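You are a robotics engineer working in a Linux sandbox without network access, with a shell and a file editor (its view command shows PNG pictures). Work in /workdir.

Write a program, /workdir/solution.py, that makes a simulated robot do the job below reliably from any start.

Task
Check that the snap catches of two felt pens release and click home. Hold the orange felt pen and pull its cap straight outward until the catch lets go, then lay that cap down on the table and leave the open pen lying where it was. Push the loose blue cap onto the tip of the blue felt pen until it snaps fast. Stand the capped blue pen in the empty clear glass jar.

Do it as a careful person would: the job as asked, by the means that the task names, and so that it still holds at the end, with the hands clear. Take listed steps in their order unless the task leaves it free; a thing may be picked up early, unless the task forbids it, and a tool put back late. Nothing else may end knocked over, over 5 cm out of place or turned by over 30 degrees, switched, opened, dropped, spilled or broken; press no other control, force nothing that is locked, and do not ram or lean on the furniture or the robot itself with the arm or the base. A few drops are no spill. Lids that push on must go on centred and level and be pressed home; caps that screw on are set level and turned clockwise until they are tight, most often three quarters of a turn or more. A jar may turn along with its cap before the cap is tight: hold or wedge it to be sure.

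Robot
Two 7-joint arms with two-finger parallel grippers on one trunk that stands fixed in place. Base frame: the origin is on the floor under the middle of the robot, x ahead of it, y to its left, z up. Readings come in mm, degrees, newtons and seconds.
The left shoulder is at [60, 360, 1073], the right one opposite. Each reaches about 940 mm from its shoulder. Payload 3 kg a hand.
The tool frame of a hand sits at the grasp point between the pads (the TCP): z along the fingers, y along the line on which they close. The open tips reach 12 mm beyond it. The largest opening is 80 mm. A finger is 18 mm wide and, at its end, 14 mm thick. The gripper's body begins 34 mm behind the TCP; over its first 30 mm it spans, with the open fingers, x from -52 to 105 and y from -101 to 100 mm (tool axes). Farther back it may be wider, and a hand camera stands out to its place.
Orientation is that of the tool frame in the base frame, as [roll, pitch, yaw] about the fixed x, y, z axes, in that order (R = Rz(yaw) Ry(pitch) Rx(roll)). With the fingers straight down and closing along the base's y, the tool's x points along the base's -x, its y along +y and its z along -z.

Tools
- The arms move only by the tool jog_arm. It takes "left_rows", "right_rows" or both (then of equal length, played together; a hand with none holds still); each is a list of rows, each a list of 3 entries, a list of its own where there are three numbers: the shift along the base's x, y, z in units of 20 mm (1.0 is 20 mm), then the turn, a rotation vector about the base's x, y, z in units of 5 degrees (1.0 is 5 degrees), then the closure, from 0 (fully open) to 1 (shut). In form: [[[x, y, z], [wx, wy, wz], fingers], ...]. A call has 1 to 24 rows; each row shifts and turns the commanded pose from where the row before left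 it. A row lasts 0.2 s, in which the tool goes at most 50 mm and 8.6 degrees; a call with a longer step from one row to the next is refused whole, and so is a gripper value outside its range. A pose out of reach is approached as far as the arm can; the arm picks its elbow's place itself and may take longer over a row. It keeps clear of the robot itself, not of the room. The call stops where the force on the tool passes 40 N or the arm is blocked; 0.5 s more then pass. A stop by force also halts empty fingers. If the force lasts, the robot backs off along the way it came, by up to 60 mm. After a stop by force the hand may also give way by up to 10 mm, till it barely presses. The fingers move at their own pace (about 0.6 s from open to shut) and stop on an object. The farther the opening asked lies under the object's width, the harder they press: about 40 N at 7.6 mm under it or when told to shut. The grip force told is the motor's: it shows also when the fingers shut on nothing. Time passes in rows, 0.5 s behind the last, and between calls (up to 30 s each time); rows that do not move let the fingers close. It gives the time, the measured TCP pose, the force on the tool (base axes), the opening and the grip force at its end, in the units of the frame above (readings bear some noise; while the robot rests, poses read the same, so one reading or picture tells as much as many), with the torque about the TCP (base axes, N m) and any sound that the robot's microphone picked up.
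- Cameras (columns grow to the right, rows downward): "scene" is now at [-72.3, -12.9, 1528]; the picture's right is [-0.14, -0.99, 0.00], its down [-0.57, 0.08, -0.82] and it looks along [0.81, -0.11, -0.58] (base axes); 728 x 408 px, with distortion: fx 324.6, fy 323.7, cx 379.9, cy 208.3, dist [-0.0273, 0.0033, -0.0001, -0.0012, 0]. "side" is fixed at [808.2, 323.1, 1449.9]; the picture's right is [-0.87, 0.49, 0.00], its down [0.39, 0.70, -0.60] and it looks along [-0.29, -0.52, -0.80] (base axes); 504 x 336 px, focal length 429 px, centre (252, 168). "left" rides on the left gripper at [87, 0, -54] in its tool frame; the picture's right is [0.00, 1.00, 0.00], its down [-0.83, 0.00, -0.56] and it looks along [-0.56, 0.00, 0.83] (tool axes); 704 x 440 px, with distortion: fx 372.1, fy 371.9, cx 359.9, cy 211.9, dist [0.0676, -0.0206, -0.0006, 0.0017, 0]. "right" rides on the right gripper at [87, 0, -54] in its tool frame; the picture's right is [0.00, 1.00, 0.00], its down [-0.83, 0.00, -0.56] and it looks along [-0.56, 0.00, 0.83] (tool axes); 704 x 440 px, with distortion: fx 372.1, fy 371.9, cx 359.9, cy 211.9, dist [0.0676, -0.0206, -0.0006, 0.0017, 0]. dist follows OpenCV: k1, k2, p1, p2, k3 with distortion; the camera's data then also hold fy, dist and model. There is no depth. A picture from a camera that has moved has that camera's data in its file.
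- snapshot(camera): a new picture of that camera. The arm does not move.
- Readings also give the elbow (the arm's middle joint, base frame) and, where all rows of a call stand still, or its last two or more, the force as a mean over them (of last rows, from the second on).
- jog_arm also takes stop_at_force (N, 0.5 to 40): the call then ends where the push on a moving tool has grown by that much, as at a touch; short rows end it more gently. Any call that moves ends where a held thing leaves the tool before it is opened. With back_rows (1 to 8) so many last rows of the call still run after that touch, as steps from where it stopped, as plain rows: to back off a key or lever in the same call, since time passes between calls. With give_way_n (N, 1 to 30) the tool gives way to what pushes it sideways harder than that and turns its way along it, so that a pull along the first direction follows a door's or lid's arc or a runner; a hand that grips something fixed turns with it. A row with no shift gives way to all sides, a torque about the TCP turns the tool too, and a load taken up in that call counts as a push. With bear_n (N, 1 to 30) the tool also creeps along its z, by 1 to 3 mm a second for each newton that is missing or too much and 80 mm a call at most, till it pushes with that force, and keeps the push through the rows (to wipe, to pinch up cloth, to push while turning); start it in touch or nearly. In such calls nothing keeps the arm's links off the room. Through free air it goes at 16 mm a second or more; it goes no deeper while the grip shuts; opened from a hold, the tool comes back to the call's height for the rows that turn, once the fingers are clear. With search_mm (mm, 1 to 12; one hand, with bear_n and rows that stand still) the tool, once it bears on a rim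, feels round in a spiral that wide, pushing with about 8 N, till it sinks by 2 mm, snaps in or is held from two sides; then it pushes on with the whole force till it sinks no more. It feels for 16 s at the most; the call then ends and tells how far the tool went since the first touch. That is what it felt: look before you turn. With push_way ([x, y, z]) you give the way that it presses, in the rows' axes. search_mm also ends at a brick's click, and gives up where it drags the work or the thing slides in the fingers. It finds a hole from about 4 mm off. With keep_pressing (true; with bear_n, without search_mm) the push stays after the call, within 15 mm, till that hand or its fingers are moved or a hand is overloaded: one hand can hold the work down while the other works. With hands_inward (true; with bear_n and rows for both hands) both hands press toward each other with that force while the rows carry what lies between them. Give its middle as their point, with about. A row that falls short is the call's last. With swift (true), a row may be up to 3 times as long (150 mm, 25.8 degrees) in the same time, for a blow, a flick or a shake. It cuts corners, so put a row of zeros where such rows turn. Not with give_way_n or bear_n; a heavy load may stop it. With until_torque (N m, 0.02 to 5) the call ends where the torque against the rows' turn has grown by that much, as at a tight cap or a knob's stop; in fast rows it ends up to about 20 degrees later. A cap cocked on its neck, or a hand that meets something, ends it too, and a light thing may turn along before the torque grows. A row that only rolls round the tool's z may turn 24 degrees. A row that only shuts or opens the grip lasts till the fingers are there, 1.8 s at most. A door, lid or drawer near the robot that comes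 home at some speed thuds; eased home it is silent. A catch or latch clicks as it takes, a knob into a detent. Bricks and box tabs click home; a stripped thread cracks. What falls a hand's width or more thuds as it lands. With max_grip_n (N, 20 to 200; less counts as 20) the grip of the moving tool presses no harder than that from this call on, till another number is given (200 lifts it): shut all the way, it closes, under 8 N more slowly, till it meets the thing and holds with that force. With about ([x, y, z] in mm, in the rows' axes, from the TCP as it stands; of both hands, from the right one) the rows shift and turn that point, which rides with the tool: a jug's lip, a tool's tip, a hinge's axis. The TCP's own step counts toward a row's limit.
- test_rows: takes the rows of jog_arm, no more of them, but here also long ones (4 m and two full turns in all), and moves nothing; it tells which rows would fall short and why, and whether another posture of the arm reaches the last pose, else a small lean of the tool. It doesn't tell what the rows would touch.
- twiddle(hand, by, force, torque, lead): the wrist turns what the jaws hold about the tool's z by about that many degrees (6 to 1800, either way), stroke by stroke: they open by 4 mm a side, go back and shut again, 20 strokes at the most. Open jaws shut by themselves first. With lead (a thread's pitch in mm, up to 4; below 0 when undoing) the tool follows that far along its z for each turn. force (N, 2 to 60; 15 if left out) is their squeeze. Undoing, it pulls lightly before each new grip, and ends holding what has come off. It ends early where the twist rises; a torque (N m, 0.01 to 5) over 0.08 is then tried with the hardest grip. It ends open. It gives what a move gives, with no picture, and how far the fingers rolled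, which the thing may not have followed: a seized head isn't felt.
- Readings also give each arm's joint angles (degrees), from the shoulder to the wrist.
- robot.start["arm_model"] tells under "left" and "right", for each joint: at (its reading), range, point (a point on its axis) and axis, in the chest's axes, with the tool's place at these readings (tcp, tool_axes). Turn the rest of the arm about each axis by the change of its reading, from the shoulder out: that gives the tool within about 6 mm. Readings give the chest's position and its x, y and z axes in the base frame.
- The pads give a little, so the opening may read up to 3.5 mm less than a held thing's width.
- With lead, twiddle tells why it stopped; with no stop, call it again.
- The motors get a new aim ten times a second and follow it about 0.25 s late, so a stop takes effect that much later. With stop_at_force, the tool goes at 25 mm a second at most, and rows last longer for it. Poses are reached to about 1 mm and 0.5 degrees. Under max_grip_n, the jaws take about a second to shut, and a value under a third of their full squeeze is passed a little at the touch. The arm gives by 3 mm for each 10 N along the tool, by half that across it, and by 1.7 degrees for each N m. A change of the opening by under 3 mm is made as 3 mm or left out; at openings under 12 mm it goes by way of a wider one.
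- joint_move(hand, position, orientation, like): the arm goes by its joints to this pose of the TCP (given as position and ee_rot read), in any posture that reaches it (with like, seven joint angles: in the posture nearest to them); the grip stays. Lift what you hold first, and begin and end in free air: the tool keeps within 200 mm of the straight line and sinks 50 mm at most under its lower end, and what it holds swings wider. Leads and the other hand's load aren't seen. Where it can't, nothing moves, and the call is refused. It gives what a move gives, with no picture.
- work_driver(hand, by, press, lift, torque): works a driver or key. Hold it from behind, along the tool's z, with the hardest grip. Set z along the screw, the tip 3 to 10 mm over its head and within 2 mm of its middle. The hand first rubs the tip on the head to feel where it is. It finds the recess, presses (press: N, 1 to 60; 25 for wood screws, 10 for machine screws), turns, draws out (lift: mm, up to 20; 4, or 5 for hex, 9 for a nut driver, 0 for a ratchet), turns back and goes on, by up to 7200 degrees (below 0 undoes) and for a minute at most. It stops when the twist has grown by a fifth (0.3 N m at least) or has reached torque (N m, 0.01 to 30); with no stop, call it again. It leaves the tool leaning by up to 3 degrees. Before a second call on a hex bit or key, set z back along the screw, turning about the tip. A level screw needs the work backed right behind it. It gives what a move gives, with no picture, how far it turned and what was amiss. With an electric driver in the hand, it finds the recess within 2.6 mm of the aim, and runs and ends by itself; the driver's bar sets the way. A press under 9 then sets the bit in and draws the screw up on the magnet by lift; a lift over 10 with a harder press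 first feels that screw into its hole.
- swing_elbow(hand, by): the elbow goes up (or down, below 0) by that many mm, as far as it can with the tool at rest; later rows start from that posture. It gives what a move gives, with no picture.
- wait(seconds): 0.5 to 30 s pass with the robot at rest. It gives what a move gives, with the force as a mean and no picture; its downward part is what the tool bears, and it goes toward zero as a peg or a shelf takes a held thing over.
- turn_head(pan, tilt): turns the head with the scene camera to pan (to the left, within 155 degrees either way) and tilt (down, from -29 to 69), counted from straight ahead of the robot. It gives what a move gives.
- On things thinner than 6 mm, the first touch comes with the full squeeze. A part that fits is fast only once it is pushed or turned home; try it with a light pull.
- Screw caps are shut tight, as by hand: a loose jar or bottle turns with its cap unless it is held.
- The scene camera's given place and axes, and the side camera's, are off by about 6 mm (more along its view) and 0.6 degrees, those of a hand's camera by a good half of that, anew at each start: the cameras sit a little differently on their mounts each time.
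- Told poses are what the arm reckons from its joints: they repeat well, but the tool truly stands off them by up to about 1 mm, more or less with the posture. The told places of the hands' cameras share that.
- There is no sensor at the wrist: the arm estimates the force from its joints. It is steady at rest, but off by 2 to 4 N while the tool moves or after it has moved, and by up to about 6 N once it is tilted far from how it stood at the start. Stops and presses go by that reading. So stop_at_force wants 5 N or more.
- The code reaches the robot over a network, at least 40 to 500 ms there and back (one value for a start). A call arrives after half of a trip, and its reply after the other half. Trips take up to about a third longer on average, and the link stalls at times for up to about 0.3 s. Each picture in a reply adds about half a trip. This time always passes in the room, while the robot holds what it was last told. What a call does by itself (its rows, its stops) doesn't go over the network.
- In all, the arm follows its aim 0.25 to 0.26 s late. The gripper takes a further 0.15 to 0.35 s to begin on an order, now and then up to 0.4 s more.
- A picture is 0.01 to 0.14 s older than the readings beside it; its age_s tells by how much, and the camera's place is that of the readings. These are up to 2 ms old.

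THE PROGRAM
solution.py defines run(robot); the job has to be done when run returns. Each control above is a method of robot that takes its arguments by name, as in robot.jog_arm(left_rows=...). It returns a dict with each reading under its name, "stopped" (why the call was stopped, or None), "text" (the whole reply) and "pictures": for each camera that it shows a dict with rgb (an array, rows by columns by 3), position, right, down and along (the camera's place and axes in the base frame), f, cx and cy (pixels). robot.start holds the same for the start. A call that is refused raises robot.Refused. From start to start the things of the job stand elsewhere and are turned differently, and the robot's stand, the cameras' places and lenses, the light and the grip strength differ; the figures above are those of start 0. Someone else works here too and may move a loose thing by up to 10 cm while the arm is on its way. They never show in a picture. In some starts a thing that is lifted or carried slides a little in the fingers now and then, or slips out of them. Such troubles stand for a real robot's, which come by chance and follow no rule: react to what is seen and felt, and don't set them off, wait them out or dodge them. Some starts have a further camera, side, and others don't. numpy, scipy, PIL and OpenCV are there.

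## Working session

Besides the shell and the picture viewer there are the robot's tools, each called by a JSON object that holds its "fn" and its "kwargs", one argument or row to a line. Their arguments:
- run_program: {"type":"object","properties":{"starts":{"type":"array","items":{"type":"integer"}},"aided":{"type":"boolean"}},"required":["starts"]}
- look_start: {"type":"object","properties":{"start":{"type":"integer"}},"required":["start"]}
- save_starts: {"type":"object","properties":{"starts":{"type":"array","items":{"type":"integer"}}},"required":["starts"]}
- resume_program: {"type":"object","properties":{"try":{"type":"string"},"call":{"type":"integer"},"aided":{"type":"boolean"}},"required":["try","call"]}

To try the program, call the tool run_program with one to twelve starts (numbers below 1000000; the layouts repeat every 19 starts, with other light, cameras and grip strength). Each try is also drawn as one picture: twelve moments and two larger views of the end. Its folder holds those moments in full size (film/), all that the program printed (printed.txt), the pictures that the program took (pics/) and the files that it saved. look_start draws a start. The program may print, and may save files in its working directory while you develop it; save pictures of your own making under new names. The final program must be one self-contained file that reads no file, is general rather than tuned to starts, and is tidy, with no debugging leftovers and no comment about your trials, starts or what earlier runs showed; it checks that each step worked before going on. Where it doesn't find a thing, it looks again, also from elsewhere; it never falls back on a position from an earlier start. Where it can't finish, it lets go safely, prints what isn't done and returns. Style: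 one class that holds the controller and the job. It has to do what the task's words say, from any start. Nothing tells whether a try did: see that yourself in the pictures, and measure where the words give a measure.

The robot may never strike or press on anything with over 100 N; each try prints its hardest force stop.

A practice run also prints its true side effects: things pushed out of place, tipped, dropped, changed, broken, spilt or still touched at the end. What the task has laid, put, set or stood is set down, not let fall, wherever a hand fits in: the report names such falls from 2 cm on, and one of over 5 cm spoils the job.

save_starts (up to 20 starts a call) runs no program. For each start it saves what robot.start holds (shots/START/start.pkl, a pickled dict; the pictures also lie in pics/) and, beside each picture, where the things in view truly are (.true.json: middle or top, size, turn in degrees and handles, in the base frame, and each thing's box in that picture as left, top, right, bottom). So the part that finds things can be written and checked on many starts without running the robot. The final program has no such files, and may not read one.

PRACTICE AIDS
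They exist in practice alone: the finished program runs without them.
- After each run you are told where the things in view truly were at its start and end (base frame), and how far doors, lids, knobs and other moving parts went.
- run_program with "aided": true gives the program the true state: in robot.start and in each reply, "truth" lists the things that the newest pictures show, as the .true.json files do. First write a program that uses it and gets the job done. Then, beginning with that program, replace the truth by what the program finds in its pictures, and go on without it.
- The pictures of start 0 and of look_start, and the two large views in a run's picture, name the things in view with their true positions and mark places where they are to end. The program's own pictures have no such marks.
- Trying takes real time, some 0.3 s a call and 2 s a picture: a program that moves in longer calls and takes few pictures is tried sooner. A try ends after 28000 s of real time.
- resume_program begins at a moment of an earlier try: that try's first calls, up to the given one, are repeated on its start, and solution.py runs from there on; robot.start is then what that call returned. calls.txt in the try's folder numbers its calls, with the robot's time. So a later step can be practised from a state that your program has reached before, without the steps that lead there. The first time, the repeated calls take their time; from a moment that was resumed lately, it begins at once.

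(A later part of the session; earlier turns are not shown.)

```bash
cd /workdir; cat src/c_see.py
```

```text
    # ------------------------------------------------------------------ pictures

    def view_of(self, hand, picture):
        """A hand camera's picture, with its corrected pose, its tones and what the hands hide."""
        axes = np.column_stack([picture["right"], picture["down"], picture["along"]])
        told = pose_of(Rotation.from_matrix(axes).as_matrix(), picture["position"])
        self.pose[hand] = told @ np.linalg.inv(MOUNT)
        rgb = cv2.GaussianBlur(np.asarray(picture["rgb"], np.float32), (0, 0), 0.8)
        red, _, blue = np.moveaxis(rgb, -1, 0)
        view = SimpleNamespace(
            pose=self.pose[hand] @ self.mount[hand], size=np.array(rgb.shape[1::-1]),
            focus=np.array([picture["f"], picture.get("fy", picture["f"])]),
            centre=np.array([picture["cx"], picture["cy"]]),
            dist=np.asarray(picture.get("dist", np.zeros(5)), float),
            tones=np.stack([blue - 1.3 * red, red - blue, rgb.min(axis=2)]), level=blue + red + 25.0)
        view.eye = view.pose[:3, 3]
        pixels = np.stack(np.meshgrid(*(np.arange(0, n, GRID) for n in view.size)), axis=-1)
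        flat = ((pixels - view.centre) / view.focus).reshape(-1, 1, 2)
        flat = cv2.undistortPoints(flat, np.eye(3), view.dist).reshape(pixels.shape)
        view.rays = unit(np.dstack([flat, np.ones(flat.shape[:2])])) @ view.pose[:3, :3].T
        view.free = np.full(flat.shape[:2], np.inf)
        for each in HANDS:
            to_tool = np.linalg.inv(self.pose[each])
            eye, rays = carry(to_tool, view.eye)[0], view.rays @ to_tool[:3, :3].T + 1e-9
            for low, high in self.boxes(self.opening(each))[int(each == hand):]:
                first, second = (low - eye) / rays, (high - eye) / rays
                enter = np.minimum(first, second).max(axis=-1)
                hit = (enter > 0) & (enter < np.maximum(first, second).min(axis=-1))
                view.free[hit] = np.minimum(view.free[hit], enter[hit])
            for sphere in self.cargo(each):  # a load hides only what lies well behind it
                depth = rays @ (sphere[:3] - eye)
                hit = (depth > 0) & (np.sum((sphere[:3] - eye) ** 2) - depth ** 2 < sphere[3] ** 2)
                view.free[hit] = np.minimum(view.free[hit], depth[hit] + 45)
        view.free = minimum_filter(view.free, 3)
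        return view

    def look(self, hand):
        return self.view_of(hand, self.robot.snapshot(camera=hand)["pictures"][hand])

    @staticmethod
    def project(view, points):
        local = (points - view.pose[:3, 3]) @ view.pose[:3, :3]
        depth = np.maximum(local[..., 2], 0.01)
        x, y = np.clip(local[..., 0] / depth, -3, 3), np.clip(local[..., 1] / depth, -3, 3)
        k1, k2, p1, p2, k3 = view.dist
        square = np.minimum(x * x + y * y, 2.5)
        gain = 1 + square * (k1 + square * (k2 + square * k3))
        return view.centre + view.focus * np.stack(
            [x * gain + 2 * p1 * x * y + p2 * (square + 2 * x * x),
             y * gain + p1 * (square + 2 * y * y) + 2 * p2 * x * y], axis=-1)

    def locate(self, view, points):
        """The rows and columns of points, and whether they are in plain sight."""
        pixels = np.rint(self.project(view, points)).astype(int)
        inside = np.all((pixels >= 2) & (pixels < view.size - 2), axis=-1)
        columns, rows = np.moveaxis(np.clip(pixels, 0, view.size - 1), -1, 0)
        distance = np.linalg.norm(points - view.eye, axis=-1)
        return rows, columns, inside & (distance < view.free[rows // GRID, columns // GRID] + 2)

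    @staticmethod
    def on_plane(view, height, mask=True):
        """Where the chosen rays of a picture's grid meet a level plane."""
        rays = view.rays[mask & (view.rays[..., 2] < -0.35)]
        return view.eye + rays * (height - view.eye[2]) / rays[:, 2:]

    # ------------------------------------------------------------------ fitting models to pictures

    @staticmethod
    def radius(shape, places):
        """A shape's radius at places along its axis, and whether it is coloured there."""
        table = np.array(SHAPES[shape], float)
        index = np.minimum(np.searchsorted(table[:, 1], places), len(table) - 1)
        start, end, first, last, coloured = table[index].T
        return first + (last - first) * (places - start) / (end - start), coloured > 0

    def outline(self, thing, eye):
        """Edge samples of a thing in its own frame: points, tangents, outward ways and tones."""
        marks = []

        def ring(place, radius, angles, outward, tone):
            radial = turn(UP, np.degrees(np.arctan2(eye[1], eye[0])) + np.array(angles))[..., 0]
            marks.extend((place * UP + radius * way, np.cross(UP, way), outward(way), tone)
                         for way in radial)

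        if thing.shape == "jar":
            ring(JAR_HEIGHT, JAR_OUTER, range(0, 360, 12), lambda way: way, TONES["white"])
            ring(JAR_HEIGHT, JAR_INNER, range(0, 360, 12), lambda way: -way, TONES["white"])
            return [np.array(column) for column in zip(*marks)]
        stretches = SHAPES[thing.shape]
        tones = [TONES[thing.colour if stretch[4] else "white"] for stretch in stretches]
        distance = np.hypot(eye[0], eye[1])
        for (start, end, first, last, _), tone in zip(stretches, tones):
            count = max(2, int((end - start) / 6))
            for share in (np.arange(count) + 0.5) / count:
                radius = first + share * (last - first)
                graze = np.degrees(np.arccos(min(radius / distance, 0.7)))
                ring(start + share * (end - start), radius, (-graze, graze), lambda way: way, tone)
        near = np.linspace(-40, 40, 7)
        for before, after in zip(stretches, stretches[1:]):
            if before[4] != after[4]:
                ring(after[0], after[2] if eye[2] > after[0] else before[3], near,
                     lambda way: UP if before[4] else -UP, TONES[thing.colour])
        for place, radius, sign, tone in ((stretches[0][0], stretches[0][2], -1, tones[0]),
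                                          (stretches[-1][1], stretches[-1][3], 1, tones[-1])):
            if radius > 2:
                facing = sign * (eye[2] - place) > 0
                ring(place, radius, 1.5 * near + 180 * facing, lambda way: way + sign * UP, tone)
        return [np.array(column) for column in zip(*marks)]

    def edges(self, view, pose, marks, reach):
        """Searches across each sample for its edge: pixels, normals, offsets and weights."""
        points, tangents, outwards, tones = marks
        pixels = self.project(view, carry(pose, points))
        normals = unit(self.project(view, carry(pose, points + 0.01 * tangents)) - pixels)
        normals = normals[:, ::-1] * (1, -1)
        ways = self.project(view, carry(pose, points + 0.1 * outwards)) - pixels
        normals *= np.where(np.sum(normals * ways, axis=1) < 0, -1, 1)[:, None]
        steps = np.arange(-reach - 1.5, reach + 1.6, 0.5)
        line = pixels[:, None] + steps[:, None] * normals[:, None]
        layers = np.broadcast_to(tones[:, None], line.shape[:2])
        profile = map_coordinates(view.tones, [layers, line[..., 1], line[..., 0]], order=1,
                                  mode="nearest")
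        drop, steps = profile[:, :-4] - profile[:, 4:], steps[2:-2]
        best = np.argmax((drop * (1 - 0.4 * (steps / reach) ** 2))[:, 1:-1], axis=1) + 1
        before, peak, after = (drop[np.arange(len(best)), best + k] for k in (-1, 0, 1))
        fraction = np.clip(0.5 * (before - after) / np.minimum(before - 2 * peak + after, -1e-6), -1, 1)
        return pixels, normals, steps[best] + 0.5 * fraction, np.clip((peak - 4) / 14, 0, 1)

    def fit(self, views, marks_from, pose, spread, reach=4.0, pivot=0.0):
        """Moves a pose till its model's edges lie on those in the pictures.

        spread: how far it may go along its x, y and z, and turn about its x and y through the
        pivot on its axis. Returns the pose and the share of visible samples that met an edge.
        """
        def moved(change):
            rotation = Rotation.from_rotvec([change[3], change[4], 0], degrees=True).as_matrix()
            return pose @ along(pivot) @ pose_of(rotation, change[:3]) @ along(-pivot)

        change, prior = np.zeros(5), np.diag(4.0 / np.square(spread))
        for share in (1.0, 0.7, 0.4, 0.2, 0.0):
            now, parts = moved(change), []
            for view in views:
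                marks, seen = marks_from(view, now)
                scale = view.focus[0] / np.linalg.norm(now[:3, 3] - view.eye)
                width = 2.5 + share * reach * scale
                pixels, normals, offsets, weights = self.edges(view, now, marks, width)
                slopes = np.column_stack([
                    np.sum((self.project(view, carry(moved(change + step), marks[0])) - pixels)
                           * normals, axis=1) / 0.05 for step in 0.05 * np.eye(5)])
                parts.append(np.column_stack([slopes, offsets, weights,
                                              np.full(len(seen), 0.3 * width)])[seen])
            rows = np.vstack(parts)
            if len(rows) < 8:
                return pose, 0.0
            slopes, (offsets, weights, tolerance), step = rows[:, :5], rows[:, 5:].T, np.zeros(5)
            for _ in range(6):
                trust = weights / (1 + ((offsets - slopes @ step) / tolerance) ** 2)
                step = np.linalg.solve(slopes.T @ (slopes * trust[:, None]) + prior,
                                       slopes.T @ (trust * offsets) - prior @ change)
            change += step
        met = (np.abs(offsets - slopes @ step) < 1.6) & (weights > 0.3)
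        return moved(change), met.sum() / max(len(met), 18)

    def refine(self, views, thing, pose, spread, reach=4.0, pivot=0.0):
        def marks_from(view, now):
            marks = self.outline(thing, carry(np.linalg.inv(now), view.eye)[0])
            return marks, self.locate(view, carry(now, marks[0]))[2]

        return self.fit(views, marks_from, pose, spread, reach, pivot)

    def calibrate(self, hand, view):
        """Finds where the camera sits on the hand from the edges of the fingers in its picture."""
        half = np.array([0, self.opening(hand) / 2, 0])
        samples = [((point + half) * mirror, np.subtract(end, start) * mirror, dark * mirror,
                    TONES["white"])
                   for mirror in np.array([(1, 1, 1), (1, -1, 1)])
                   for start, end, dark, count in FINGER_EDGES
                   for point in np.linspace(start, end, count)]
        marks = [np.array(column) for column in zip(*samples)]
        tool = view.pose @ np.linalg.inv(MOUNT)
        normals = self.edges(view, tool, marks, 1.0)[1]
        steps = np.arange(-12, 12.1, 0.7)
        shifts = combinations(steps, steps, steps[::2]).T @ view.pose[:3, :3].T
        pixels = self.project(view, carry(tool, marks[0]) + shifts[:, None])
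        shade = np.log(view.tones[TONES["white"]] + 15)
        light, dark = (map_coordinates(shade, (pixels + side * normals).T[::-1], order=0,
                                       mode="nearest") for side in (-2.5, 2.5))
        tool = shifted(tool, shifts[np.argmax(np.tanh((light - dark) / 0.4).mean(axis=0))])
        tool, support = self.fit([view], lambda *_: (marks, np.ones(len(samples), bool)), tool,
                                 (5, 5, 5, 0.01, 0.01), reach=0.5)
        if support > 0.6:
            self.mount[hand] = np.linalg.inv(tool) @ view.pose
        return support > 0.6

    def likeness(self, view, thing, poses):
        """How well a thing at each pose explains the picture (0 to 1), and the share in sight."""
        if thing.shape == "jar":
            ring = turn(UP, np.arange(0, 360, 12))[..., 0]
            middle = (JAR_OUTER + JAR_INNER) / 2
            found = [self.locate(view, carry(poses, JAR_HEIGHT * UP + radius * ring))
                     for radius in (middle, middle - 6, middle + 6)]
            rim, inner, outer = (view.tones[TONES["white"], rows, columns]
                                 for rows, columns, _ in found)
            scores = np.clip((rim - np.maximum(inner, outer)) / 25, 0, 1)
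            seen = found[0][2] & found[2][2]
            seen &= unit(view.eye - carry(poses, JAR_HEIGHT * UP))[..., 2] > 0.42
            return (scores * seen).sum(axis=-1) / np.maximum(seen.sum(axis=-1), 1), seen.mean(axis=-1)
        places = np.array(PROBES[thing.shape], float)
        radii, coloured = self.radius(thing.shape, places)
        colour = TONES[thing.colour]
        tones, radii = np.where(coloured, colour, TONES["white"]), radii[:, None]
        axes, points = poses[..., None, :3, 2], carry(poses, np.outer(places, UP))
        sight = unit(view.eye - points)
        sideways = unit(np.cross(axes, sight))
        toward = across(sight, axes)  # a cap may be seen end-on, where only its middle is safe to probe
        tops = points + radii * (toward if thing.shape == "cap" else unit(toward))
        lines = [self.locate(view, tops + share * radii * sideways) for share in (0, -0.5, 0.5)]
        shares = [view.tones[colour, rows, columns] / view.level[rows, columns]
                  for rows, columns, _ in lines]
        purities = np.clip((np.array(shares) - 0.08) / 0.15, 0, 1)
        purity = np.where(coloured, np.max(purities, axis=0), purities[0])  # a glint may pale one line
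        inside, seen = view.tones[(tones, *lines[0][:2])], lines[0][2]
        flanks = [view.tones[(tones, *self.locate(view, points + sign * (radii + 4.5) * sideways)[:2])]
                  for sign in (1, -1)]
        scores = np.clip((inside - np.maximum(*flanks)) / 25, 0, 1)
        scores *= np.where(coloured, purity, 1 - purity)
        scores = (scores * seen).sum(axis=-1) / np.maximum(seen.sum(axis=-1), 1)
        stretches = SHAPES[thing.shape]
        for index, end in ((0, stretches[0][0]), (-1, stretches[-1][1])):
            way = unit(across(axes[..., 0, :] * np.sign(end - places[index]), sight[..., index, :]))
            beyond = carry(poses, end * UP)[..., 0, :] + way * (radii[index] + 4.5)
            end_rows, end_columns, end_seen = self.locate(view, beyond)
            drop = inside[..., index] - view.tones[tones[index], end_rows, end_columns]
            scores *= np.where(end_seen & seen[..., index], np.clip(0.6 + drop / 60, 0.6, 1), 1)
        painted = np.where(seen & coloured, 0.5 + 0.5 * purity, 1).min(axis=-1)
        return scores * painted, seen.mean(axis=-1)

    # ------------------------------------------------------------------ finding things

    def guesses(self, view, thing, table):
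        """Poses on a table of that height at which the picture might show the thing."""
        if thing.shape == "jar":
            return pose_of(position=self.on_plane(view, table + JAR_HEIGHT) - JAR_HEIGHT * UP)
        paint = view.tones[TONES[thing.colour], ::GRID, ::GRID]
        seeds = ((paint > 0.18 * view.level[::GRID, ::GRID])
                 & (paint > minimum_filter(paint, 9) + 30))
        if thing.shape != "cap":
            white = view.tones[TONES["white"], ::GRID, ::GRID]
            seeds &= -minimum_filter(-white, 7) > white + 25
            points = self.on_plane(view, table + 14, seeds) - 7 * UP
            return (lying(points[:, None], np.arange(0, 360, 5)) @ along(68.0)).reshape(-1, 4, 4)
        points = self.on_plane(view, table + 8, seeds)
        flat = lying(points[:, None], np.arange(0, 180, 15)).reshape(-1, 4, 4)
        upright = pose_of(position=self.on_plane(view, table + CAP_LENGTH / 2, seeds))
        return np.concatenate([flat, upright]) @ along(-CAP_LENGTH / 2)

    def settle(self, views, thing, pose, slack, reach=4.0):
        """Refines the pose of a thing that rests on the table; slack is the play in height."""
        if abs(pose[2, 2]) > 0.5:
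            return self.refine(views, thing, pose, (8, 8, slack, 0.01, 0.01), reach)
        middle = CAP_LENGTH / 2 if thing.shape == "cap" else -30.0
        return self.refine(views, thing, pose, (slack, 8, 8, 10, 0.01), reach, middle)

    def rating(self, views, thing, pose, floor=0.4):
        """How well the pictures bear out a pose (0 to 1), allowing for each camera's own error."""
        total = weight = 0.0
        for view in views:
            if self.likeness(view, thing, pose)[1] > 0.3:
                play = 0.012 * np.linalg.norm(pose[:3, 3] - view.eye)
                own, support = self.refine([view], thing, pose, (play, play, play, 1, 1), play)
                score, seen = self.likeness(view, thing, own)
                total, weight = total + score * support * seen ** 2, weight + seen ** 2
        return total / max(weight, floor)

    def detect(self, views, thing, tables, slack):
        """The best supported pose of a thing in the pictures, with its score."""
        found = []
        for view, table in itertools.product(views, tables):
            poses = self.guesses(view, thing, table) if view.eye[2] > table + 130 else []
            if not len(poses):
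                continue
            scores, seen = self.likeness(view, thing, poses)
            scores = scores * np.minimum(1, seen / 0.8) ** 2 - self.doubts(thing, poses)
            for _ in range(6):
                if scores.max() > 0.3:
                    pose = poses[np.argmax(scores)]
                    shown = sum(np.prod(self.likeness(other, thing, pose)) for other in views)
                    found.append((scores.max() + 0.3 * shown, view, pose))
                    scores[(np.linalg.norm(poses[:, :3, 3] - pose[:3, 3], axis=1) < 20)
                           & (np.abs(poses[:, :3, 2] @ pose[:3, 2]) > 0.5)] = 0
        best = 0.0, None
        for _, view, pose in sorted(found, key=lambda entry: -entry[0])[:8]:
            pose, _ = self.settle([view], thing, pose, slack)
            score = self.rating(views, thing, pose) - self.doubts(thing, pose[None])[0]
            if score > best[0]:
                best = score, pose
        return best

    def doubts(self, thing, poses):
        """What speaks against each pose: lying far from where expected or, for a cap, on a pen."""
        doubts = np.zeros(len(poses))
        expected = self.middle if thing.pose is None else thing.pose[:3, 3]
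        if expected is not None:
            distances = np.linalg.norm(poses[:, :2, 3] - expected[:2], axis=1)
            doubts += (np.maximum(distances - 150, 0) / 400) ** 2
        pen = self.things.get(f"{thing.colour} pen")
        if thing.shape == "cap" and pen.found and not self.holder(pen):
            offsets = carry(poses, CAP_LENGTH / 2 * UP) - self.spheres(pen, pen.pose)[:, :3]
            doubts += np.linalg.norm(offsets, axis=-1).min(axis=1) < 12
        return doubts

    def stands_in_jar(self, views, pen):
        """Whether the pictures show a pen's cap above the jar's rim, upright or leaning."""
        disc = combinations(outward(24, 3), outward(24, 3), [0]).T
        disc = disc[np.linalg.norm(disc, axis=1) < JAR_INNER - 6]
        feet = disc[np.all(disc % 12 == 0, axis=1)][:, None] + JAR_FLOOR * UP
        axes = unit(disc + JAR_HEIGHT * UP - feet)
        normals = np.cross(UP, axes + 1e-6)
        tilts = unit(normals) * np.arccos(np.minimum(axes[..., 2:], 1))
        rotations = Rotation.from_rotvec(tilts.reshape(-1, 3)).as_matrix()
        poses = self.things["jar"].pose @ pose_of(rotations, (feet - PEN_END * axes).reshape(-1, 3))
        cap = self.things[f"{pen.colour} cap"]
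        scores = sum(np.prod(self.likeness(view, cap, poses), axis=0) for view in views)
        for pose in poses[np.argsort(-scores)[:60:10]]:
            pose, _ = self.refine(views, cap, pose, (4, 4, 4, 6, 6))
            if self.rating(views, cap, pose) > 0.5:
                pen.pose = pose
                return True
        return False

    def is_hollow(self, view, end):
        """Whether the end of a cap that faces the camera is its mouth; the closed end is evenly lit."""
        rings = np.multiply.outer((6.9, 4.5, 3.0, 1.5), turn(UP, np.arange(0, 360, 15))[..., 0])
        levels = view.level[self.locate(view, carry(end, rings))[:2]]
        rim = np.median(levels[0])
        return np.abs(levels[1:] - rim).mean() > HOLLOW * rim
```

```bash
cd /workdir; cat src/d_move.py src/f_job.py
```

```text
    # ------------------------------------------------------------------ judging poses

    def wrist(self, hand, poses):
        """The wrist's distance from the shoulder, its bend, and its roll from the range's middle."""
        x, z = poses[..., :3, 0], poses[..., :3, 2]
        arm = poses[..., :3, 3] - WRIST_BACK * z - self.shoulder[hand]
        arm = arm - WRIST_OFFSET * unit(across(arm, z))
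        forearm = unit(unit(arm) - 0.25 * UP)
        zero = -across(forearm, z)
        roll = np.arctan2(np.sum(np.cross(zero, x) * z, axis=-1), np.sum(zero * x, axis=-1))
        return (np.linalg.norm(arm, axis=-1),
                np.degrees(np.arccos(np.clip(np.sum(forearm * z, axis=-1), -1, 1))),
                (225 - SIDE[hand] * np.degrees(roll)) % 360 - 180)

    def strain(self, hand, poses):
        """How awkward each pose is for the arm; infinite where it is out of reach."""
        distance, bend, roll = self.wrist(hand, poses)
        lean = np.degrees(np.arccos(np.clip(-poses[..., 2, 2], -1, 1)))
        wrist = carry(poses, -WRIST_BACK * UP)[..., 0, :]
        ahead, crossing = wrist[..., 0] - self.shoulder[hand][0], -SIDE[hand] * wrist[..., 1]
        excess = ((distance - 640) / 45, (distance - 685) / 8, (330 - distance) / 50,
                  (np.abs(roll) - 90) / 35, (40 - bend) / 15, lean / 45, (lean - 55) / 12,
                  (crossing + 40) / 100, (220 - ahead) / 45)
        cost = sum(np.maximum(each, 0) ** 2 for each in excess)
        return np.where((distance < WRIST_REACH) & (np.abs(roll) < 155) & (ahead > 120), cost, np.inf)

    def apart(self, hand, relative, opening):
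        """The gap between the hands and their loads, for this hand's poses in the other's frame."""
        other = OTHER[hand]
        own, theirs = self.boxes(opening), self.boxes(self.opening(other))
        parts = slice(-4 if self.load[hand] and self.load[other] else None)  # loads may be joined
        return np.minimum.reduce([box_gap(relative, own, theirs),
                                  sphere_gap(relative, own[parts], self.cargo(other)),
                                  sphere_gap(np.linalg.inv(relative), theirs[parts], self.cargo(hand))])

    def room(self, hand, poses, opening=READY_OPENING, extra=NOTHING):
        """The gap that a hand and its load leave to the table's things and the hand to the table."""
        boxes, cargo = self.boxes(opening), self.cargo(hand)
        obstacles = np.vstack([extra, self.obstacles()])
        tilt = poses[..., None, 2, :3]
        lowest = np.minimum(tilt * boxes[:, 0], tilt * boxes[:, 1]).sum(axis=-1)
        lowest[..., -4:] += 12  # the fingers are meant to come down to the table
        gaps = np.minimum(lowest.min(axis=-1) + poses[..., 2, 3] - self.table,
                          sphere_gap(poses, boxes, obstacles))
        for sphere in cargo[::2]:
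            distances = np.linalg.norm(carry(poses, sphere[:3]) - obstacles[:, :3], axis=-1)
            distances -= obstacles[:, 3] + sphere[3]
            gaps = np.minimum(gaps, distances.min(axis=-1, initial=np.inf))
        return gaps

    def clearance(self, hand, poses, opening=READY_OPENING):
        """The gap to the table's things and to the other hand where it now is."""
        other, cargo = self.pose[OTHER[hand]], self.cargo(OTHER[hand])
        cargo[:, :3] = carry(other, cargo[:, :3])
        return np.minimum(self.room(hand, poses, opening, cargo),
                          self.apart(hand, np.linalg.inv(other) @ poses, opening))

    @staticmethod
    def tightness(gaps):
        """The cost of passing something so closely."""
        costs = (np.maximum(22 - gaps, 0) / 8) ** 2 + np.maximum(7 - gaps, 0) ** 2
        return np.where(gaps > 2, costs, np.inf)

    def path_costs(self, hand, paths, gauge=None):
        """The cost of short paths of poses by the arm's strain and by the gaps that a gauge finds."""
        gauge = gauge or partial(self.room, hand)
        costs = self.strain(hand, paths).max(axis=-1)
        usable = np.isfinite(costs)
        costs[usable] += self.tightness(gauge(paths[usable]).min(axis=-1))
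        return costs

    # ------------------------------------------------------------------ moving

    def row(self, hand, step):
        return [(step[:3] / 20).tolist(), (step[3:] / 5).tolist(), self.closure[hand]]

    def command(self, control, **arguments):
        try:
            return control(**arguments)
        except self.robot.Refused as refusal:
            raise RuntimeError(f"a call was refused: {refusal}") from refusal

    def drive(self, hand, legs, pace=40.0, **options):
        """Moves a hand along legs, pace mm to a row. Returns whether an expected touch ended it."""
        rows = []
        for before, step in zip(legs[:1] + legs, legs):
            if rows and unit(before) @ unit(step) < 0.8:
                rows.append(self.row(hand, np.zeros(6)))
            count = int(max(np.linalg.norm(step[:3]) / pace, np.linalg.norm(step[3:]) / 8)) + 1
            rows += [self.row(hand, step / count)] * count
        for first in range(0, len(rows), 24):
            self.note(self.command(self.robot.jog_arm, **{f"{hand}_rows": rows[first:first + 24]},
                                   **options))
            self.check_loads()
            if self.reading["stopped"]:
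                if "stop_at_force" not in options:
                    raise RuntimeError(f"the {hand} arm stopped: {self.reading['stopped']}")
                return True
        return False

    def check_loads(self):
        for hand, thing in self.load.items():
            if thing and not 9 < self.opening(hand) < 20:
                thing.pose, thing.found, self.load[hand] = self.held_pose(hand), False, None
                raise RuntimeError(f"the {thing.name} slipped out of the {hand} hand")

    def move(self, hand, pose, **options):
        return self.drive(hand, [leg(self.pose[hand], pose)], **options)

    def shift(self, hand, shift, **options):
        return self.drive(hand, [np.concatenate([shift, np.zeros(3)])], **options)

    def set_fingers(self, hand, opening):
        closure = 1 - opening / 80
        if closure != self.closure[hand]:
            self.closure[hand] = closure
            self.drive(hand, [np.zeros(6)])

    def reachable(self, hand, legs):
        reply = self.command(self.robot.test_rows, **{f"{hand}_rows": [self.row(hand, step)
                                                                       for step in legs]})
        return "every row is in reach" in reply["text"]

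    def is_clear(self, hand, legs, berth):
        """Whether a way keeps off everything and leaves the wrist within its range of roll.

        berth: by how much the gap has to widen for each mm from the way's ends.
        """
        poses = follow(self.pose[hand], legs)
        if np.abs(np.diff(self.wrist(hand, poses)[2])).max() > 150:
            return False
        gaps = self.clearance(hand, poses, self.opening(hand))
        if self.load[hand]:
            heights = carry(poses, self.cargo(hand)[:, :3])[..., 2].min(axis=-1) - self.table
            gaps = np.minimum(gaps, heights - 10)
        ends = [gaps[end] - 2 + berth * np.linalg.norm(poses[:, :3, 3] - poses[end, :3, 3], axis=1)
                for end in (0, -1)]
        return np.all(gaps >= np.minimum(np.minimum(*ends), 20))

    def ways(self, hand, goal):
        """Lists of legs to a pose: the straight one, then ever wider ones, turning either way round."""
        start = self.pose[hand]
        for back, rise, out in DETOURS:
            ends = [start @ along(-back), goal @ along(-back)]
            top = max(end[2, 3] for end in ends) + (rise or 0)
            high = [shifted(end, (0, SIDE[hand] * out, 0 if rise is None else top - end[2, 3]))
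                    for end in ends]
            for long_way in (False, True):
                stops = [start, ends[0], *blend(*high, long_way), ends[1], goal]
                legs = [leg(*pair) for pair in zip(stops, stops[1:])]
                yield [step for step in legs if np.abs(step).max() > 0.1] or legs[:1]

    def route(self, hand, path, berth):
        """Legs to a path's first pose, from where the arm can follow the rest of it; else None."""
        rest = [leg(*pair) for pair in zip(path, path[1:])]
        clear = (legs for legs in self.ways(hand, path[0]) if self.is_clear(hand, legs, berth))
        for legs in itertools.islice(clear, 3):
            if self.reachable(hand, legs + rest):
                return legs
        return None

    def travel(self, hand, paths, costs, purpose):
        """Takes a hand to the start of the cheapest path that it can follow; returns its index."""
        for berth, pace in ((WIDE, 25 if self.load[hand] else 40), (NARROW, 8)):
            untried = np.where(costs < costs.min() + 20, costs, np.inf)
            for _ in range(10):
                best = int(np.argmin(untried))
                if not np.isfinite(untried[best]):
                    break
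                legs = self.route(hand, paths[best], berth)
                if legs is not None:
                    self.drive(hand, legs, pace)
                    return best
                alike = np.abs(paths[:, 0, :3, :3] - paths[best, 0, :3, :3]).max(axis=(1, 2)) < 0.3
                untried += 3 * alike
                untried[best] = np.inf
        self.stuck = hand
        self.dead_ends[purpose].append(hand)
        raise RuntimeError(f"the {hand} hand found no way {purpose}")

    def go_near(self, hand, position, tip=0.0):
        """Takes a hand, fingers down or tipped back, to a free place at or near a position."""
        back, out, up, yaw = combinations((0, 60, 120, 200, -60, -120), (0, 70), (0, 60, 130),
                                          (0, -30, 30))
        poses = pose_of(turn(UP, yaw) @ turn((0, 1, 0), tip) @ FINGERS_DOWN,
                        position + np.column_stack([-back, SIDE[hand] * out, up]))
        costs = self.path_costs(hand, poses[:, None], partial(self.clearance, hand))
        costs += (np.abs(back) + out + up + np.abs(yaw)) / 25
        self.travel(hand, poses[:, None], costs, "to a free place")
        self.raise_elbow(hand)

    def raise_elbow(self, hand):
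        """Brings an elbow that has wandered sideways back up."""
        arm = unit(carry(self.pose[hand], -WRIST_BACK * UP)[0] - self.shoulder[hand])
        elbow = across(self.reading[f"{hand}_elbow"] - self.shoulder[hand], arm)
        if unit(elbow) @ unit(across(UP, arm)) < 0.8:
            self.note(self.command(self.robot.swing_elbow, hand=hand, by=250))
            self.check_loads()

    def make_way(self, hand, tool):
        """Moves a hand aside unless it is well clear of a pose at which the other one is to work."""
        side, middle = SIDE[hand], self.middle
        edge = (side * (carry(tool, np.outer((0, -WRIST_BACK), UP)) - middle)[:, 1]).max()
        out = min(edge + 290, 400 if self.load[hand] else 520)
        if side * (self.pose[hand][1, 3] - middle[1]) < out - 40 or self.pose[hand][2, 2] > -0.7:
            self.go_near(hand, middle + (0, side * out, 70 if self.load[hand] else 180))

    def disentangle(self, hand):
        """Takes both hands toward where they began; then one arm takes up its first posture."""
        start = self.robot.start
        perches = {each: np.maximum(start[f"{each}_position"], (0, -np.inf, self.table + 280))
                   for each in HANDS}
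        for axis, each in itertools.product((2, 1, 2, 0, 1), (OTHER[hand], hand)):
            step = np.eye(6)[axis] * (perches[each] - self.pose[each][:3, 3])[axis]
            for legs in ([step], [step / 2], [step / 4]):
                if (abs(legs[0][axis]) > 10 and self.is_clear(each, legs, NARROW)
                        and self.reachable(each, legs)):
                    self.drive(each, legs, pace=15)
                    break
        if self.pose[hand][2, 3] > self.table + 200:
            self.note(self.command(self.robot.joint_move, hand=hand, position=perches[hand].tolist(),
                                   orientation=start[f"{hand}_ee_rot"],
                                   like=start[f"{hand}_joint angles"]))
            self.check_loads()

    # ------------------------------------------------------------------ the job

    def pull_cap_off(self):
        """One hand holds the orange pen's barrel and one its cap; the second draws straight away."""
        pen, cap = self.things["orange pen"], self.things["orange cap"]
        hand = self.fetch(pen)
        first, second, way = (cap, pen, -1.0) if pen.hold[2, 3] > 0 else (pen, cap, 1.0)
        hold = self.join_hands(hand, "side" if second is cap else "barrel",
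                               None if second is cap else self.home_poses(), 60 * way)
        axis, self.sounds = way * self.held_pose(hand)[:3, 2], ""
        first.hold, second.hold, pen.shape = pen.hold, hold, "open"
        self.load = {hand: first, OTHER[hand]: second}
        unloaded, slack = self.felt(hand), False
        try:
            self.shift(OTHER[hand], 40 * axis, pace=2.5)
            slack = (self.felt(hand) - unloaded) @ axis < 10
        finally:
            if not (slack or "pop" in self.sounds):
                self.unite(pen, cap, first)
        if pen.shape == "capped":
            raise RuntimeError("the orange cap did not come off")
        self.shift(OTHER[hand], 20 * axis, pace=10)

    def home_poses(self):
        """The orange pen's own place, then places close by."""
        side, ahead = combinations(outward(16, 8), outward(24, 8))
        poses = self.home @ pose_of(position=np.column_stack([0 * side, side, ahead]))
        poses[:, 2, 3] = self.table + 7
        return poses, (side ** 2 + ahead ** 2) / 60

    def lay_orange_parts(self):
        """Lays the cap down, then the pen. A part that has slipped waits for the one in hand."""
        pen, cap = self.things["orange pen"], self.things["orange cap"]
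        ranks = {part.name: 0 if self.holder(part) else 1 if part.found else 2 for part in (cap, pen)}
        for thing in sorted((cap, pen), key=lambda part: ranks[part.name]):
            if not thing.placed:
                goals = (self.home_poses() if thing is pen
                         else self.free_spots(cap, carry(self.home, -32 * UP)[0]))
                hand = self.fetch(thing, goals)
                if thing is pen and not self.can_place(hand, pen.hold, goals):
                    self.regrip(pen, HANDS, goals)
                self.put_down(self.holder(thing), goals)
                thing.placed = True

    def jar_poses(self):
        """Poses of the capped pen standing in the jar, upright or nearly, with their costs."""
        jar = self.things["jar"]
        if not jar.found:
            raise RuntimeError("the jar was not found")
        roll, tilt = combinations(range(0, 360, 10), (0, -12, 12))
        turned = pose_of(turn(UP, roll) @ turn((0, 1, 0), tilt))
        return (jar.pose @ along(JAR_HEIGHT / 2) @ turned
                @ along(JAR_FLOOR - PEN_END - JAR_HEIGHT / 2)), 20.0 * (tilt != 0)

    def suits_jar(self, hand):
        """Whether a hand holds the blue cap end-on and can stand the pen in the jar like that."""
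        hold = self.load[hand].hold
        return end_on(hold) and hold[2, 3] > 0 and self.can_place(hand, hold, self.jar_poses())

    def take_blue_cap(self, goals, hands=HANDS):
        """Takes the blue cap up; if from the side, then with the camera toward its mouth."""
        cap = self.things["blue cap"]
        hand = self.fetch(cap, goals, hands)
        if end_on(cap.hold):
            return
        view = self.look(hand)
        self.inspect_load(hand, view)
        ends = [self.held_pose(hand), reversed_cap(self.held_pose(hand))]
        near, far = sorted(ends, key=lambda end: np.linalg.norm(end[:3, 3] - view.eye))
        hollow = self.is_hollow(view, near)
        cap.hold = np.linalg.inv(near if hollow else far) @ self.pose[hand]
        if not hollow:
            self.regrip(cap, [hand], goals)

    def take_blue_parts(self):
        """Gets the pen into one hand and the cap into the other; returns the hand with the pen."""
        pen, cap = self.things["blue pen"], self.things["blue cap"]
        goals = self.jar_poses() if self.things["jar"].found else None
        if not self.holder(pen):
            for_pen = {hand: self.grasp_cost(hand, pen) for hand in HANDS}
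            for_cap = {hand: self.grasp_cost(OTHER[hand], cap, goals) for hand in HANDS}
            plans = {(taker, hand): for_pen[taker] + for_cap[hand] + 10 * (taker != hand)
                     for taker in HANDS for hand in HANDS}
            taker, hand = min(plans, key=plans.get)
            if taker == hand and plans[taker, hand] < HOPELESS:
                self.take_blue_cap(goals, [OTHER[hand]])
            if self.fetch(pen, hands=[taker]) != hand:
                self.regrip(pen, [hand])
        if not self.holder(cap) and (self.capping_costs(pen.hold) >= HOPELESS
                                     or self.grasp_cost(OTHER[self.holder(pen)], cap) >= HOPELESS):
            self.regrip(pen, [OTHER[self.holder(pen)]])
        self.take_blue_cap(goals)
        return self.holder(pen)

    def push_cap_on(self):
        pen, cap = self.things["blue pen"], self.things["blue cap"]
        hand = self.take_blue_parts()
        other = OTHER[hand]
        tools = pose_of(turn(UP, np.arange(0, 360, 10))) @ cap.hold
        lead = 30 if end_on(cap.hold) else 14  # held sideways, the camera sees less far ahead
        paths = along([TIP_END + lead, TIP_END, 15.0, -3.0]) @ tools[:, None]
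        parting = shifted(tools[:, None], np.outer((30, 60), pen.hold[:3, 2]))
        self.meet(hand, paths, np.zeros(len(tools)), parting)
        self.inspect_load(hand)
        for gap in (TIP_END + 10, TIP_END + 2):
            view = self.look(other)
            self.inspect_load(other, view)
            target, mouth = self.sight(other, view), self.held_pose(other)
            aligned = pose_of(swing(mouth[:3, 2], target[:3, 2]) @ mouth[:3, :3], target[:3, 3])
            self.move(other, aligned @ along(gap) @ cap.hold, pace=8)
        keeper = cap if self.things["jar"].found and self.suits_jar(other) else pen
        try:
            self.press_home(other, aligned)
        finally:
            if "snap" in self.sounds:
                self.unite(pen, cap, keeper)
        if pen.shape == "open":
            self.shift(other, (TIP_END + 30) * aligned[:3, 2], pace=4)
            raise RuntimeError("the blue cap did not snap on")
        self.let_go(OTHER[self.holder(pen)])

    def press_home(self, hand, seat):
        """Pushes the cap on in short steps, giving way to the sides, till it snaps; then eases off."""
        axis, unloaded, self.sounds = seat[:3, 2], self.felt(hand), ""
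        self.move(hand, seat @ along(5.0) @ self.load[hand].hold, pace=2.5, stop_at_force=TOUCH + 2)
        while "snap" not in self.sounds:
            force, gap = self.felt(hand) - unloaded, (self.held_pose(hand) - seat)[:3, 3] @ axis
            if not -22 < gap < TIP_END - 8 or force @ axis > (PRESS_LIMIT if gap < 4 else 18):
                break
            self.shift(hand, 0.12 * across(force, axis) - (4.0 if force @ axis < 15 else 2.5) * axis,
                       pace=1.5)
        for _ in range(4):
            push = (self.felt(hand) - unloaded) @ axis
            if push > 3:
                self.shift(hand, 0.6 * push * axis, pace=3)

    def stand_in_jar(self):
        pen, jar = self.things["blue pen"], self.things["jar"]
        for _ in range(4):
            hand = self.fetch(pen)
            if self.suits_jar(hand):
                break
            if pen.hold[2, 3] > 0:
                self.hand_over(pen, "barrel")
            elif self.can_place(OTHER[hand], self.holds("end")[0], self.jar_poses()):
                self.hand_over(pen, "end", self.jar_poses())
            else:
                self.regrip(pen, [OTHER[hand]])
        hand = self.holder(pen)
        self.inspect_load(hand)
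        heights = (JAR_HEIGHT + 25, JAR_HEIGHT / 2, 0.0)
        stand = np.linalg.inv(jar.pose) @ self.approach(hand, self.jar_poses(), heights)
        for height in (JAR_HEIGHT + 10, JAR_HEIGHT - 25, 20.0, 10.0):
            view = self.look(hand)
            self.inspect_load(hand, view)
            if (self.likeness(view, jar, jar.pose)[1] > 0.35 and not self.is_there(view, jar)
                    or self.move(hand, jar.pose @ along(height) @ stand @ pen.hold, pace=5,
                                 stop_at_force=TOUCH)):
                self.shift(hand, (JAR_HEIGHT + 15 - height) * UP, pace=10)
                raise RuntimeError("the jar is not where it was")
        self.lower(hand, jar.pose @ stand)
        pen.placed = True

    def check_result(self):
        """Lifts the hands clear and looks whether the pens and the orange cap are where they belong."""
        pen, cap = self.things["orange pen"], self.things["orange cap"]
        self.survey([pen, cap, self.things["blue pen"]])
        error = leg(self.home @ along(-32.0), pen.pose @ along(-32.0))
        pen.placed = pen.found and np.linalg.norm(error[:2]) < 34 and abs(error[5]) < 15
        cap.placed = cap.found
        if self.undone():
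            raise RuntimeError("not everything is where it belongs")

    def undone(self):
        orange, blue = self.things["orange pen"], self.things["blue pen"]
        steps = {"pulling the orange cap off": orange.shape == "open",
                 "laying the orange cap down": self.things["orange cap"].placed,
                 "laying the orange pen back": orange.placed,
                 "snapping the blue cap on": blue.shape == "capped",
                 "standing the blue pen in the jar": blue.placed}
        return [step for step, done in steps.items() if not done]

    def take_stock(self, colour):
        """Finds what is still to be handled, and frees things of a colour that no hand can take."""
        for tries_left in (3, 2, 1, 0):
            wanted = [thing for thing in self.resting() if not thing.placed]
            self.survey(wanted)
            hemmed_in = (thing for thing in wanted if thing.colour == colour and thing.found
                         and self.access(thing) >= HOPELESS)
            if not (tries_left and any(self.nudge(thing) for thing in hemmed_in)):
                return

    def work(self):
        """Does what is left of the job, in its order."""
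        if self.middle is None:
            self.find_table()
        pen, cap = self.things["orange pen"], self.things["orange cap"]
        if not (pen.placed and cap.placed):
            self.take_stock("orange")
            if pen.shape == "capped":
                self.pull_cap_off()
            self.lay_orange_parts()
        self.take_stock("blue")
        if self.things["blue pen"].shape == "open":
            self.push_cap_on()
        if not self.things["blue pen"].placed:
            self.stand_in_jar()
        self.check_result()

    def recover(self, afresh):
        """Opens and withdraws the empty hands; to start afresh, the others lay their loads down."""
        for hand in HANDS:
            if not self.load[hand] and self.opening(hand) < READY_OPENING + 5:
                self.let_go(hand, 45.0)
        if self.stuck and self.middle is not None:
            with contextlib.suppress(RuntimeError):
                self.disentangle(self.stuck)
        self.stuck = None
        for hand in HANDS:
            if afresh and self.load[hand]:
                self.unload(hand)

    def give_up(self):
        """Leaves what the hands still hold on the table, by feel if need be, and lifts them."""
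        with contextlib.suppress(RuntimeError):
            self.recover(afresh=True)
        for hand in HANDS:
            with contextlib.suppress(RuntimeError):
                if self.load[hand]:
                    drop = self.pose[hand][2, 3] - self.table
                    self.shift(hand, -drop * UP, pace=5, stop_at_force=TOUCH)
                    self.let_go(hand)
                self.shift(hand, max(self.table + 150 - self.pose[hand][2, 3], 0) * UP)

    def run(self):
        stalls, afresh = [], False
        for attempt in range(ATTEMPTS):
            try:
                if attempt:
                    self.recover(afresh)
                self.work()
                print("The job is done.")
                return
            except RuntimeError as setback:
                print(f"Setback: {setback}.")
                stalled = "slipped" not in str(setback)  # a slip says nothing against the plan
                if stalled:
                    stalls.append(self.undone())
                afresh = stalled and stalls.count(stalls[-1]) % 3 == 0
        self.give_up()
        print(f"Not done: {'; '.join(self.undone()) or 'the last check'}.")


def run(robot):
    PenJob(robot).run()
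```

```bash
cd /workdir; sed -n 1,250p src/e_hands.py
```

```text
    # ------------------------------------------------------------------ keeping track of things

    def find_table(self):
        """Sweeps the hands over their reach till a pen shows; its size tells the table's height."""
        height = max(self.pose[hand][2, 3] for hand in HANDS) + 40
        for stop in (None, (430, 170, 25), (620, 170, 10), (430, 430, 25), (620, 430, 10)):
            views = []
            for hand in HANDS:
                if stop:
                    self.go_near(hand, np.array([stop[0], SIDE[hand] * stop[1], height]), stop[2])
                self.calibrate(hand, self.look(hand))
                views.append(self.look(hand))
            for pen in (self.things["orange pen"], self.things["blue pen"]):
                score, pose = self.detect(views, pen, np.arange(*TABLE_HEIGHTS, 22.0), 30)
                if score > 0.75:
                    self.table = pose[2, 3] - 7
                    self.middle = carry(pose, -32 * UP)[0] - 7 * UP
                    self.middle[1] -= np.clip(self.middle[1], -150, 150)
                    return
        raise RuntimeError("no felt pen is in sight")

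    def survey(self, things):
        """Finds things on the table with the empty hands' cameras, from as many places as it takes."""
        hands = [hand for hand in HANDS if not self.load[hand]]
        if not hands:
            return
        if len(hands) == 1:
            self.make_way(OTHER[hands[0]], pose_of(position=self.middle))
        for thing in things:
            thing.found = thing.found and thing.shape == "jar"  # the jar stays in the arms' way
        self.views, laid = [], [thing for thing in self.resting() if thing.found and thing.placed]
        for number, (ahead, out, up, tip) in enumerate(VANTAGES):
            if out < 0 and len(hands) > 1:
                continue
            for hand in sorted(hands, key=lambda each: SIDE[each] * self.pose[each][1, 3]):
                offset = np.array([ahead, SIDE[hand] * out, up]) + self.random.uniform(-15, 15, 3)
                self.go_near(hand, self.middle + offset, tip)
                self.views.append(self.look(hand))
            things = [thing for thing in things if not self.search(thing, wary=number < 4)]
            if not things:
                break
        for thing in laid:  # they may have been bumped since
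            if thing.colour == "orange":
                self.search(thing, wary=False)

    def search(self, thing, wary):
        """Looks for a thing in the newest pictures. If wary, a cap has to show from two sides."""
        views = self.views[-4:]
        if thing.name == "blue pen" and thing.shape == "capped" and self.things["jar"].found:
            thing.placed = thing.found = self.stands_in_jar(views, thing)
            if thing.placed:
                return True
        score, pose = self.detect(views, thing, [self.table], 4)
        if score < 0.62:
            return False
        if thing.shape == "cap":
            sights = np.array([unit(view.eye - pose[:3, 3]) for view in views
                               if self.likeness(view, thing, pose)[1] > 0.3])
            if wary and (sights @ sights.T).min() > 0.97:
                return False
            if thing.pose is not None and abs(pose[2, 2]) < 0.5 and pose[:3, 2] @ thing.pose[:3, 2] < 0:
                pose = reversed_cap(pose)
        thing.pose, thing.found = self.settle(views, thing, pose, 4)[0], True
        return True

    def is_there(self, view, thing):
        """Whether a picture shows a thing about where it is thought to rest; updates its pose."""
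        slack = 1.5 if thing.shape in ("cap", "jar") else 5.0
        nearby = shifted(thing.pose, combinations(outward(18, 3), outward(18, 3), [0]).T)
        for pose in nearby[[0, np.argmax(np.prod(self.likeness(view, thing, nearby), axis=0))]]:
            pose, _ = self.settle([view], thing, pose, slack, reach=9)
            pose, support = self.settle([view], thing, pose, slack / 2)
            sureness = support if thing.shape == "cap" else 1.0  # a cap is told mainly by its outline
            thing.found = sureness * self.rating([view], thing, pose, 0.16) > 0.35
            if thing.found:
                thing.pose = pose
                break
        return thing.found

    def confirm(self, hand, thing):
        """Looks closely at a thing on the table; a pen also tells the table's height."""
        if not self.is_there(self.look(hand), thing):
            raise RuntimeError(f"the {thing.name} is not where it was")
        if thing.shape != "cap":
            self.table = self.middle[2] = thing.pose[2, 3] - (7.7 if thing.shape == "capped" else 7.0)
            for other in self.resting():
                if other.found and other is not thing and other.pose[2, 3] < self.table + 30:
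                    other.pose[2, 3] = self.table + 7.5 * (abs(other.pose[2, 2]) < 0.5)

    def track(self, view, thing, poses, penalties, spread, pivot):
        """The fit that starts from the first of some poses, unless a likely other is clearly better."""
        scores = np.prod(self.likeness(view, thing, poses), axis=0)
        likeliest = np.argsort(penalties - scores / max(scores.max(), 1e-6))[:4]
        best, bar = (poses[0], 0.0), 0.3
        for index, reach in itertools.product((0, *likeliest), (5.0, 1.5)):
            pose, _ = self.refine([view], thing, poses[index], spread, reach, pivot)
            pose, support = self.refine([view], thing, pose, np.divide(spread, 2), 1.0, pivot)
            if support - penalties[index] > bar:
                best, bar = (pose, support), support - penalties[index] + 0.04
        return best

    def inspect_load(self, hand, view=None):
        """Measures how a thing sits in the fingers, where it may have slid or swung."""
        thing = self.load[hand]
        x, z, swung = combinations(outward(18, 3), outward(9, 3) + [12, 15, 18, 21], outward(30, 6))
        slips = pose_of(turn((0, 1, 0), swung), np.column_stack([x, 0 * x, z]))
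        view = view or self.look(hand)
        pose, support = self.track(view, thing, self.pose[hand] @ slips @ np.linalg.inv(thing.hold),
                                   np.hypot(x, z) / 150 + np.abs(swung) / 100, (4, 0.6, 4, 0.6, 4),
                                   thing.hold[2, 3])
        thing.hold = np.linalg.inv(pose) @ self.pose[hand]
        return support

    def clings(self, hand, thing):
        """Whether a thing that was let go still hangs on one of the hand's pads."""
        view, reach = self.look(hand), np.array([0, self.opening(hand) / 2 - 7.5, 0])
        poses = self.pose[hand] @ pose_of(position=[reach, -reach]) @ np.linalg.inv(thing.hold)
        fits = [self.refine([view], thing, pose, (3, 3, 3, 4, 4), pivot=thing.hold[2, 3])[0]
                for pose in poses]
        return max(self.rating([view], thing, pose) for pose in fits) > 0.4

    def sight(self, hand, view):
        """Where this hand's camera sees the other hand's load; the arms' own reckonings differ."""
        thing = self.load[OTHER[hand]]
        *shift, swung = combinations(*[outward(12, 3)] * 3, outward(8, 4))
        slips = pose_of(turn((0, 1, 0), swung), np.transpose(shift))
        poses = self.pose[OTHER[hand]] @ slips @ np.linalg.inv(thing.hold)
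        pose, support = self.track(view, thing, poses, np.linalg.norm([*shift, swung], axis=0) / 100,
                                   (4, 4, 4, 1.5, 1.5), 0.0)
        if support < 0.4:
            raise RuntimeError(f"the {hand} hand's camera can't make out the {thing.name}")
        return pose

    # ------------------------------------------------------------------ taking and leaving things

    @staticmethod
    def holds(*kinds):
        """Tool poses in a thing's frame, closing along its y, and costs that favour earlier kinds."""
        holds, costs = [], []
        for rank, kind in enumerate(kinds):
            places, best_place, leans, best_lean = HOLDS[kind]
            place, lean, flip = combinations(places, leans, (180, 0))
            sine, cosine = np.abs(np.sin(np.radians(lean))), np.cos(np.radians(lean))
            if kind == "end":
                depth, ease = np.full(len(lean), 2.0), 45
            else:  # the fingertips stop short of the table that the thing lies on
                depth, ease = 12 - (5.2 - 8.5 * sine) / cosine, 14
            holds.append(along(place) @ pose_of(turn((0, 1, 0), lean + 90) @ turn(UP, flip))
                         @ along(-depth))
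            poor_view = {"barrel": flip == 0, "side": 0, "side, mouth in view": 20 * (flip != 0),
                         "end": (flip != 0) * (np.maximum(80 - lean, 0) / 8) ** 2}[kind]
            costs.append(((place - best_place) / 20) ** 2 + ((lean - best_lean) / ease) ** 2
                         + poor_view + 8 * rank)
        return np.concatenate(holds), np.concatenate(costs)

    def errand_costs(self, hand, holds, goals):
        """What it costs to bring a thing, held in each way, to the best of some poses."""
        if goals is None:
            return np.zeros(len(holds))
        tools = goals[0] @ holds[:, None]
        costs = self.strain(hand, tools) + goals[1]
        chosen = np.arange(len(holds))[:, None], np.argsort(costs, axis=1)[:, :3000 // len(holds)]
        costs = costs[chosen] + self.tightness(self.room(hand, tools[chosen]))
        return np.minimum(costs.min(axis=1), HOPELESS)

    def capping_costs(self, holds):
        """How tight it is for the other hand to push a cap on a pen that is held in each way."""
        ends, costs = self.holds("end")
        tools = pose_of(turn(UP, np.arange(0, 360, 30))) @ ends[np.argmin(costs)]
        gaps = box_gap(np.linalg.inv(holds)[..., None, :, :] @ tools, self.boxes(16), self.boxes(16))
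        return np.minimum(self.tightness(gaps.max(axis=-1) - 5), HOPELESS)

    def choices(self, hand, thing, kinds, rolls, goals, limit=HOPELESS):
        """Holds of some kinds at each roll about the thing's axis: holds, tool poses and costs."""
        holds, costs = self.holds(*kinds)
        costs += np.minimum(self.errand_costs(hand, holds, goals), limit)
        if thing.name == "blue pen" and kinds[0] == "barrel":
            costs += self.capping_costs(holds)
        tools = pose_of(turn(UP, rolls))[:, None] @ holds
        return np.tile(holds, (len(rolls), 1, 1)), tools.reshape(-1, 4, 4), np.tile(costs, len(rolls))

    def grasps(self, hand, thing, goals=None):
        """The choices for taking a thing off the table."""
        if not thing.found:
            raise RuntimeError(f"the {thing.name} was not found")
        kinds = {"cap": ["side"], "capped": ["barrel", "side"], "open": ["barrel"]}[thing.shape]
        rolls = [0]
        if abs(thing.pose[2, 2]) > 0.5:
            kinds, rolls = ["end"], np.arange(0, 360, 15)
        elif thing.name == "blue cap":
            kinds = ["side, mouth in view"]
        holds, tools, costs = self.choices(hand, thing, kinds, rolls, goals)
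        paths = (thing.pose @ tools)[:, None] @ along([-100.0, -45.0, -20.0, 0.0])
        costs += 15 * self.dead_ends[f"to the {thing.name}"].count(hand)
        return holds, tools, costs + self.path_costs(hand, paths, partial(self.room, None))

    def grasp_cost(self, hand, thing, goals=None):
        if self.holder(thing):
            return 0.0 if self.load[hand] is thing else np.inf
        return np.inf if self.load[hand] else self.grasps(hand, thing, goals)[2].min()

    def pick(self, hand, thing, goals=None):
        self.set_fingers(hand, READY_OPENING)
        for heights in ([-100.0, -45.0, 0.0], [-45.0, 0.0]):
            holds, tools, costs = self.grasps(hand, thing, goals)
            paths = (thing.pose @ tools)[:, None] @ along(heights)
            detour = np.abs(paths[:, 0, :3, :3] - self.pose[hand][:3, :3]).max(axis=(1, 2))
            self.make_way(OTHER[hand], paths[np.argmin(costs), 0])
            best = self.travel(hand, paths, costs + 0.5 * detour, f"to the {thing.name}")
            self.confirm(hand, thing)
        self.seize(hand, thing, thing.pose @ tools[best])
        if thing.name == "orange pen" and self.home is None:
            self.home = thing.pose
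        thing.hold, self.load[hand] = holds[best], thing
        self.dead_ends[f"to the {thing.name}"].clear()
        self.shift(hand, 45 * UP, pace=15)
        self.inspect_load(hand)
        if np.linalg.norm(leg(holds[best], thing.hold)[:3]) > 9:
            self.lower(hand, thing.pose)
            raise RuntimeError(f"the {thing.name} slid in the {hand} hand")

    def seize(self, hand, thing, pose):
        """Closes in on a thing with care and shuts the fingers on it."""
        self.move(hand, pose @ along(-33.0))
        if self.move(hand, pose, pace=4, stop_at_force=TOUCH + 2):
            if np.linalg.norm(self.pose[hand][:3, 3] - pose[:3, 3]) > 5:
                self.dead_ends[f"to the {thing.name}"].append(hand)
                raise RuntimeError(f"the {hand} hand met something short of the {thing.name}")
            self.shift(hand, -1.2 * pose[:3, 2])
        for opening in (22.0, 0.0):  # in two stages, so that the pads meet the thing softly
            self.set_fingers(hand, opening)
        if not 9 < self.opening(hand) < 20:
            raise RuntimeError(f"the {hand} hand missed the {thing.name}")

    def let_go(self, hand, distance=60.0):
        self.load[hand] = None
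        self.set_fingers(hand, READY_OPENING)
        self.move(hand, self.pose[hand] @ along(-distance), pace=15)

    def release(self, hand):
        """Lets go of a load that has come to rest. If it clings to a pad, rocks it off in its place."""
        thing, rest = self.load[hand], self.pose[hand]
        rock = np.concatenate([np.zeros(3), 10 * rest[:3, 0]])
        for tries_left in (3, 2, 1, 0):
            self.let_go(hand)
            if not self.clings(hand, thing):
                return
            if tries_left:
                self.move(hand, shifted(rest, -3 * UP), pace=4, stop_at_force=TOUCH + 3)
                self.drive(hand, [rock, -2 * rock, rock])
```

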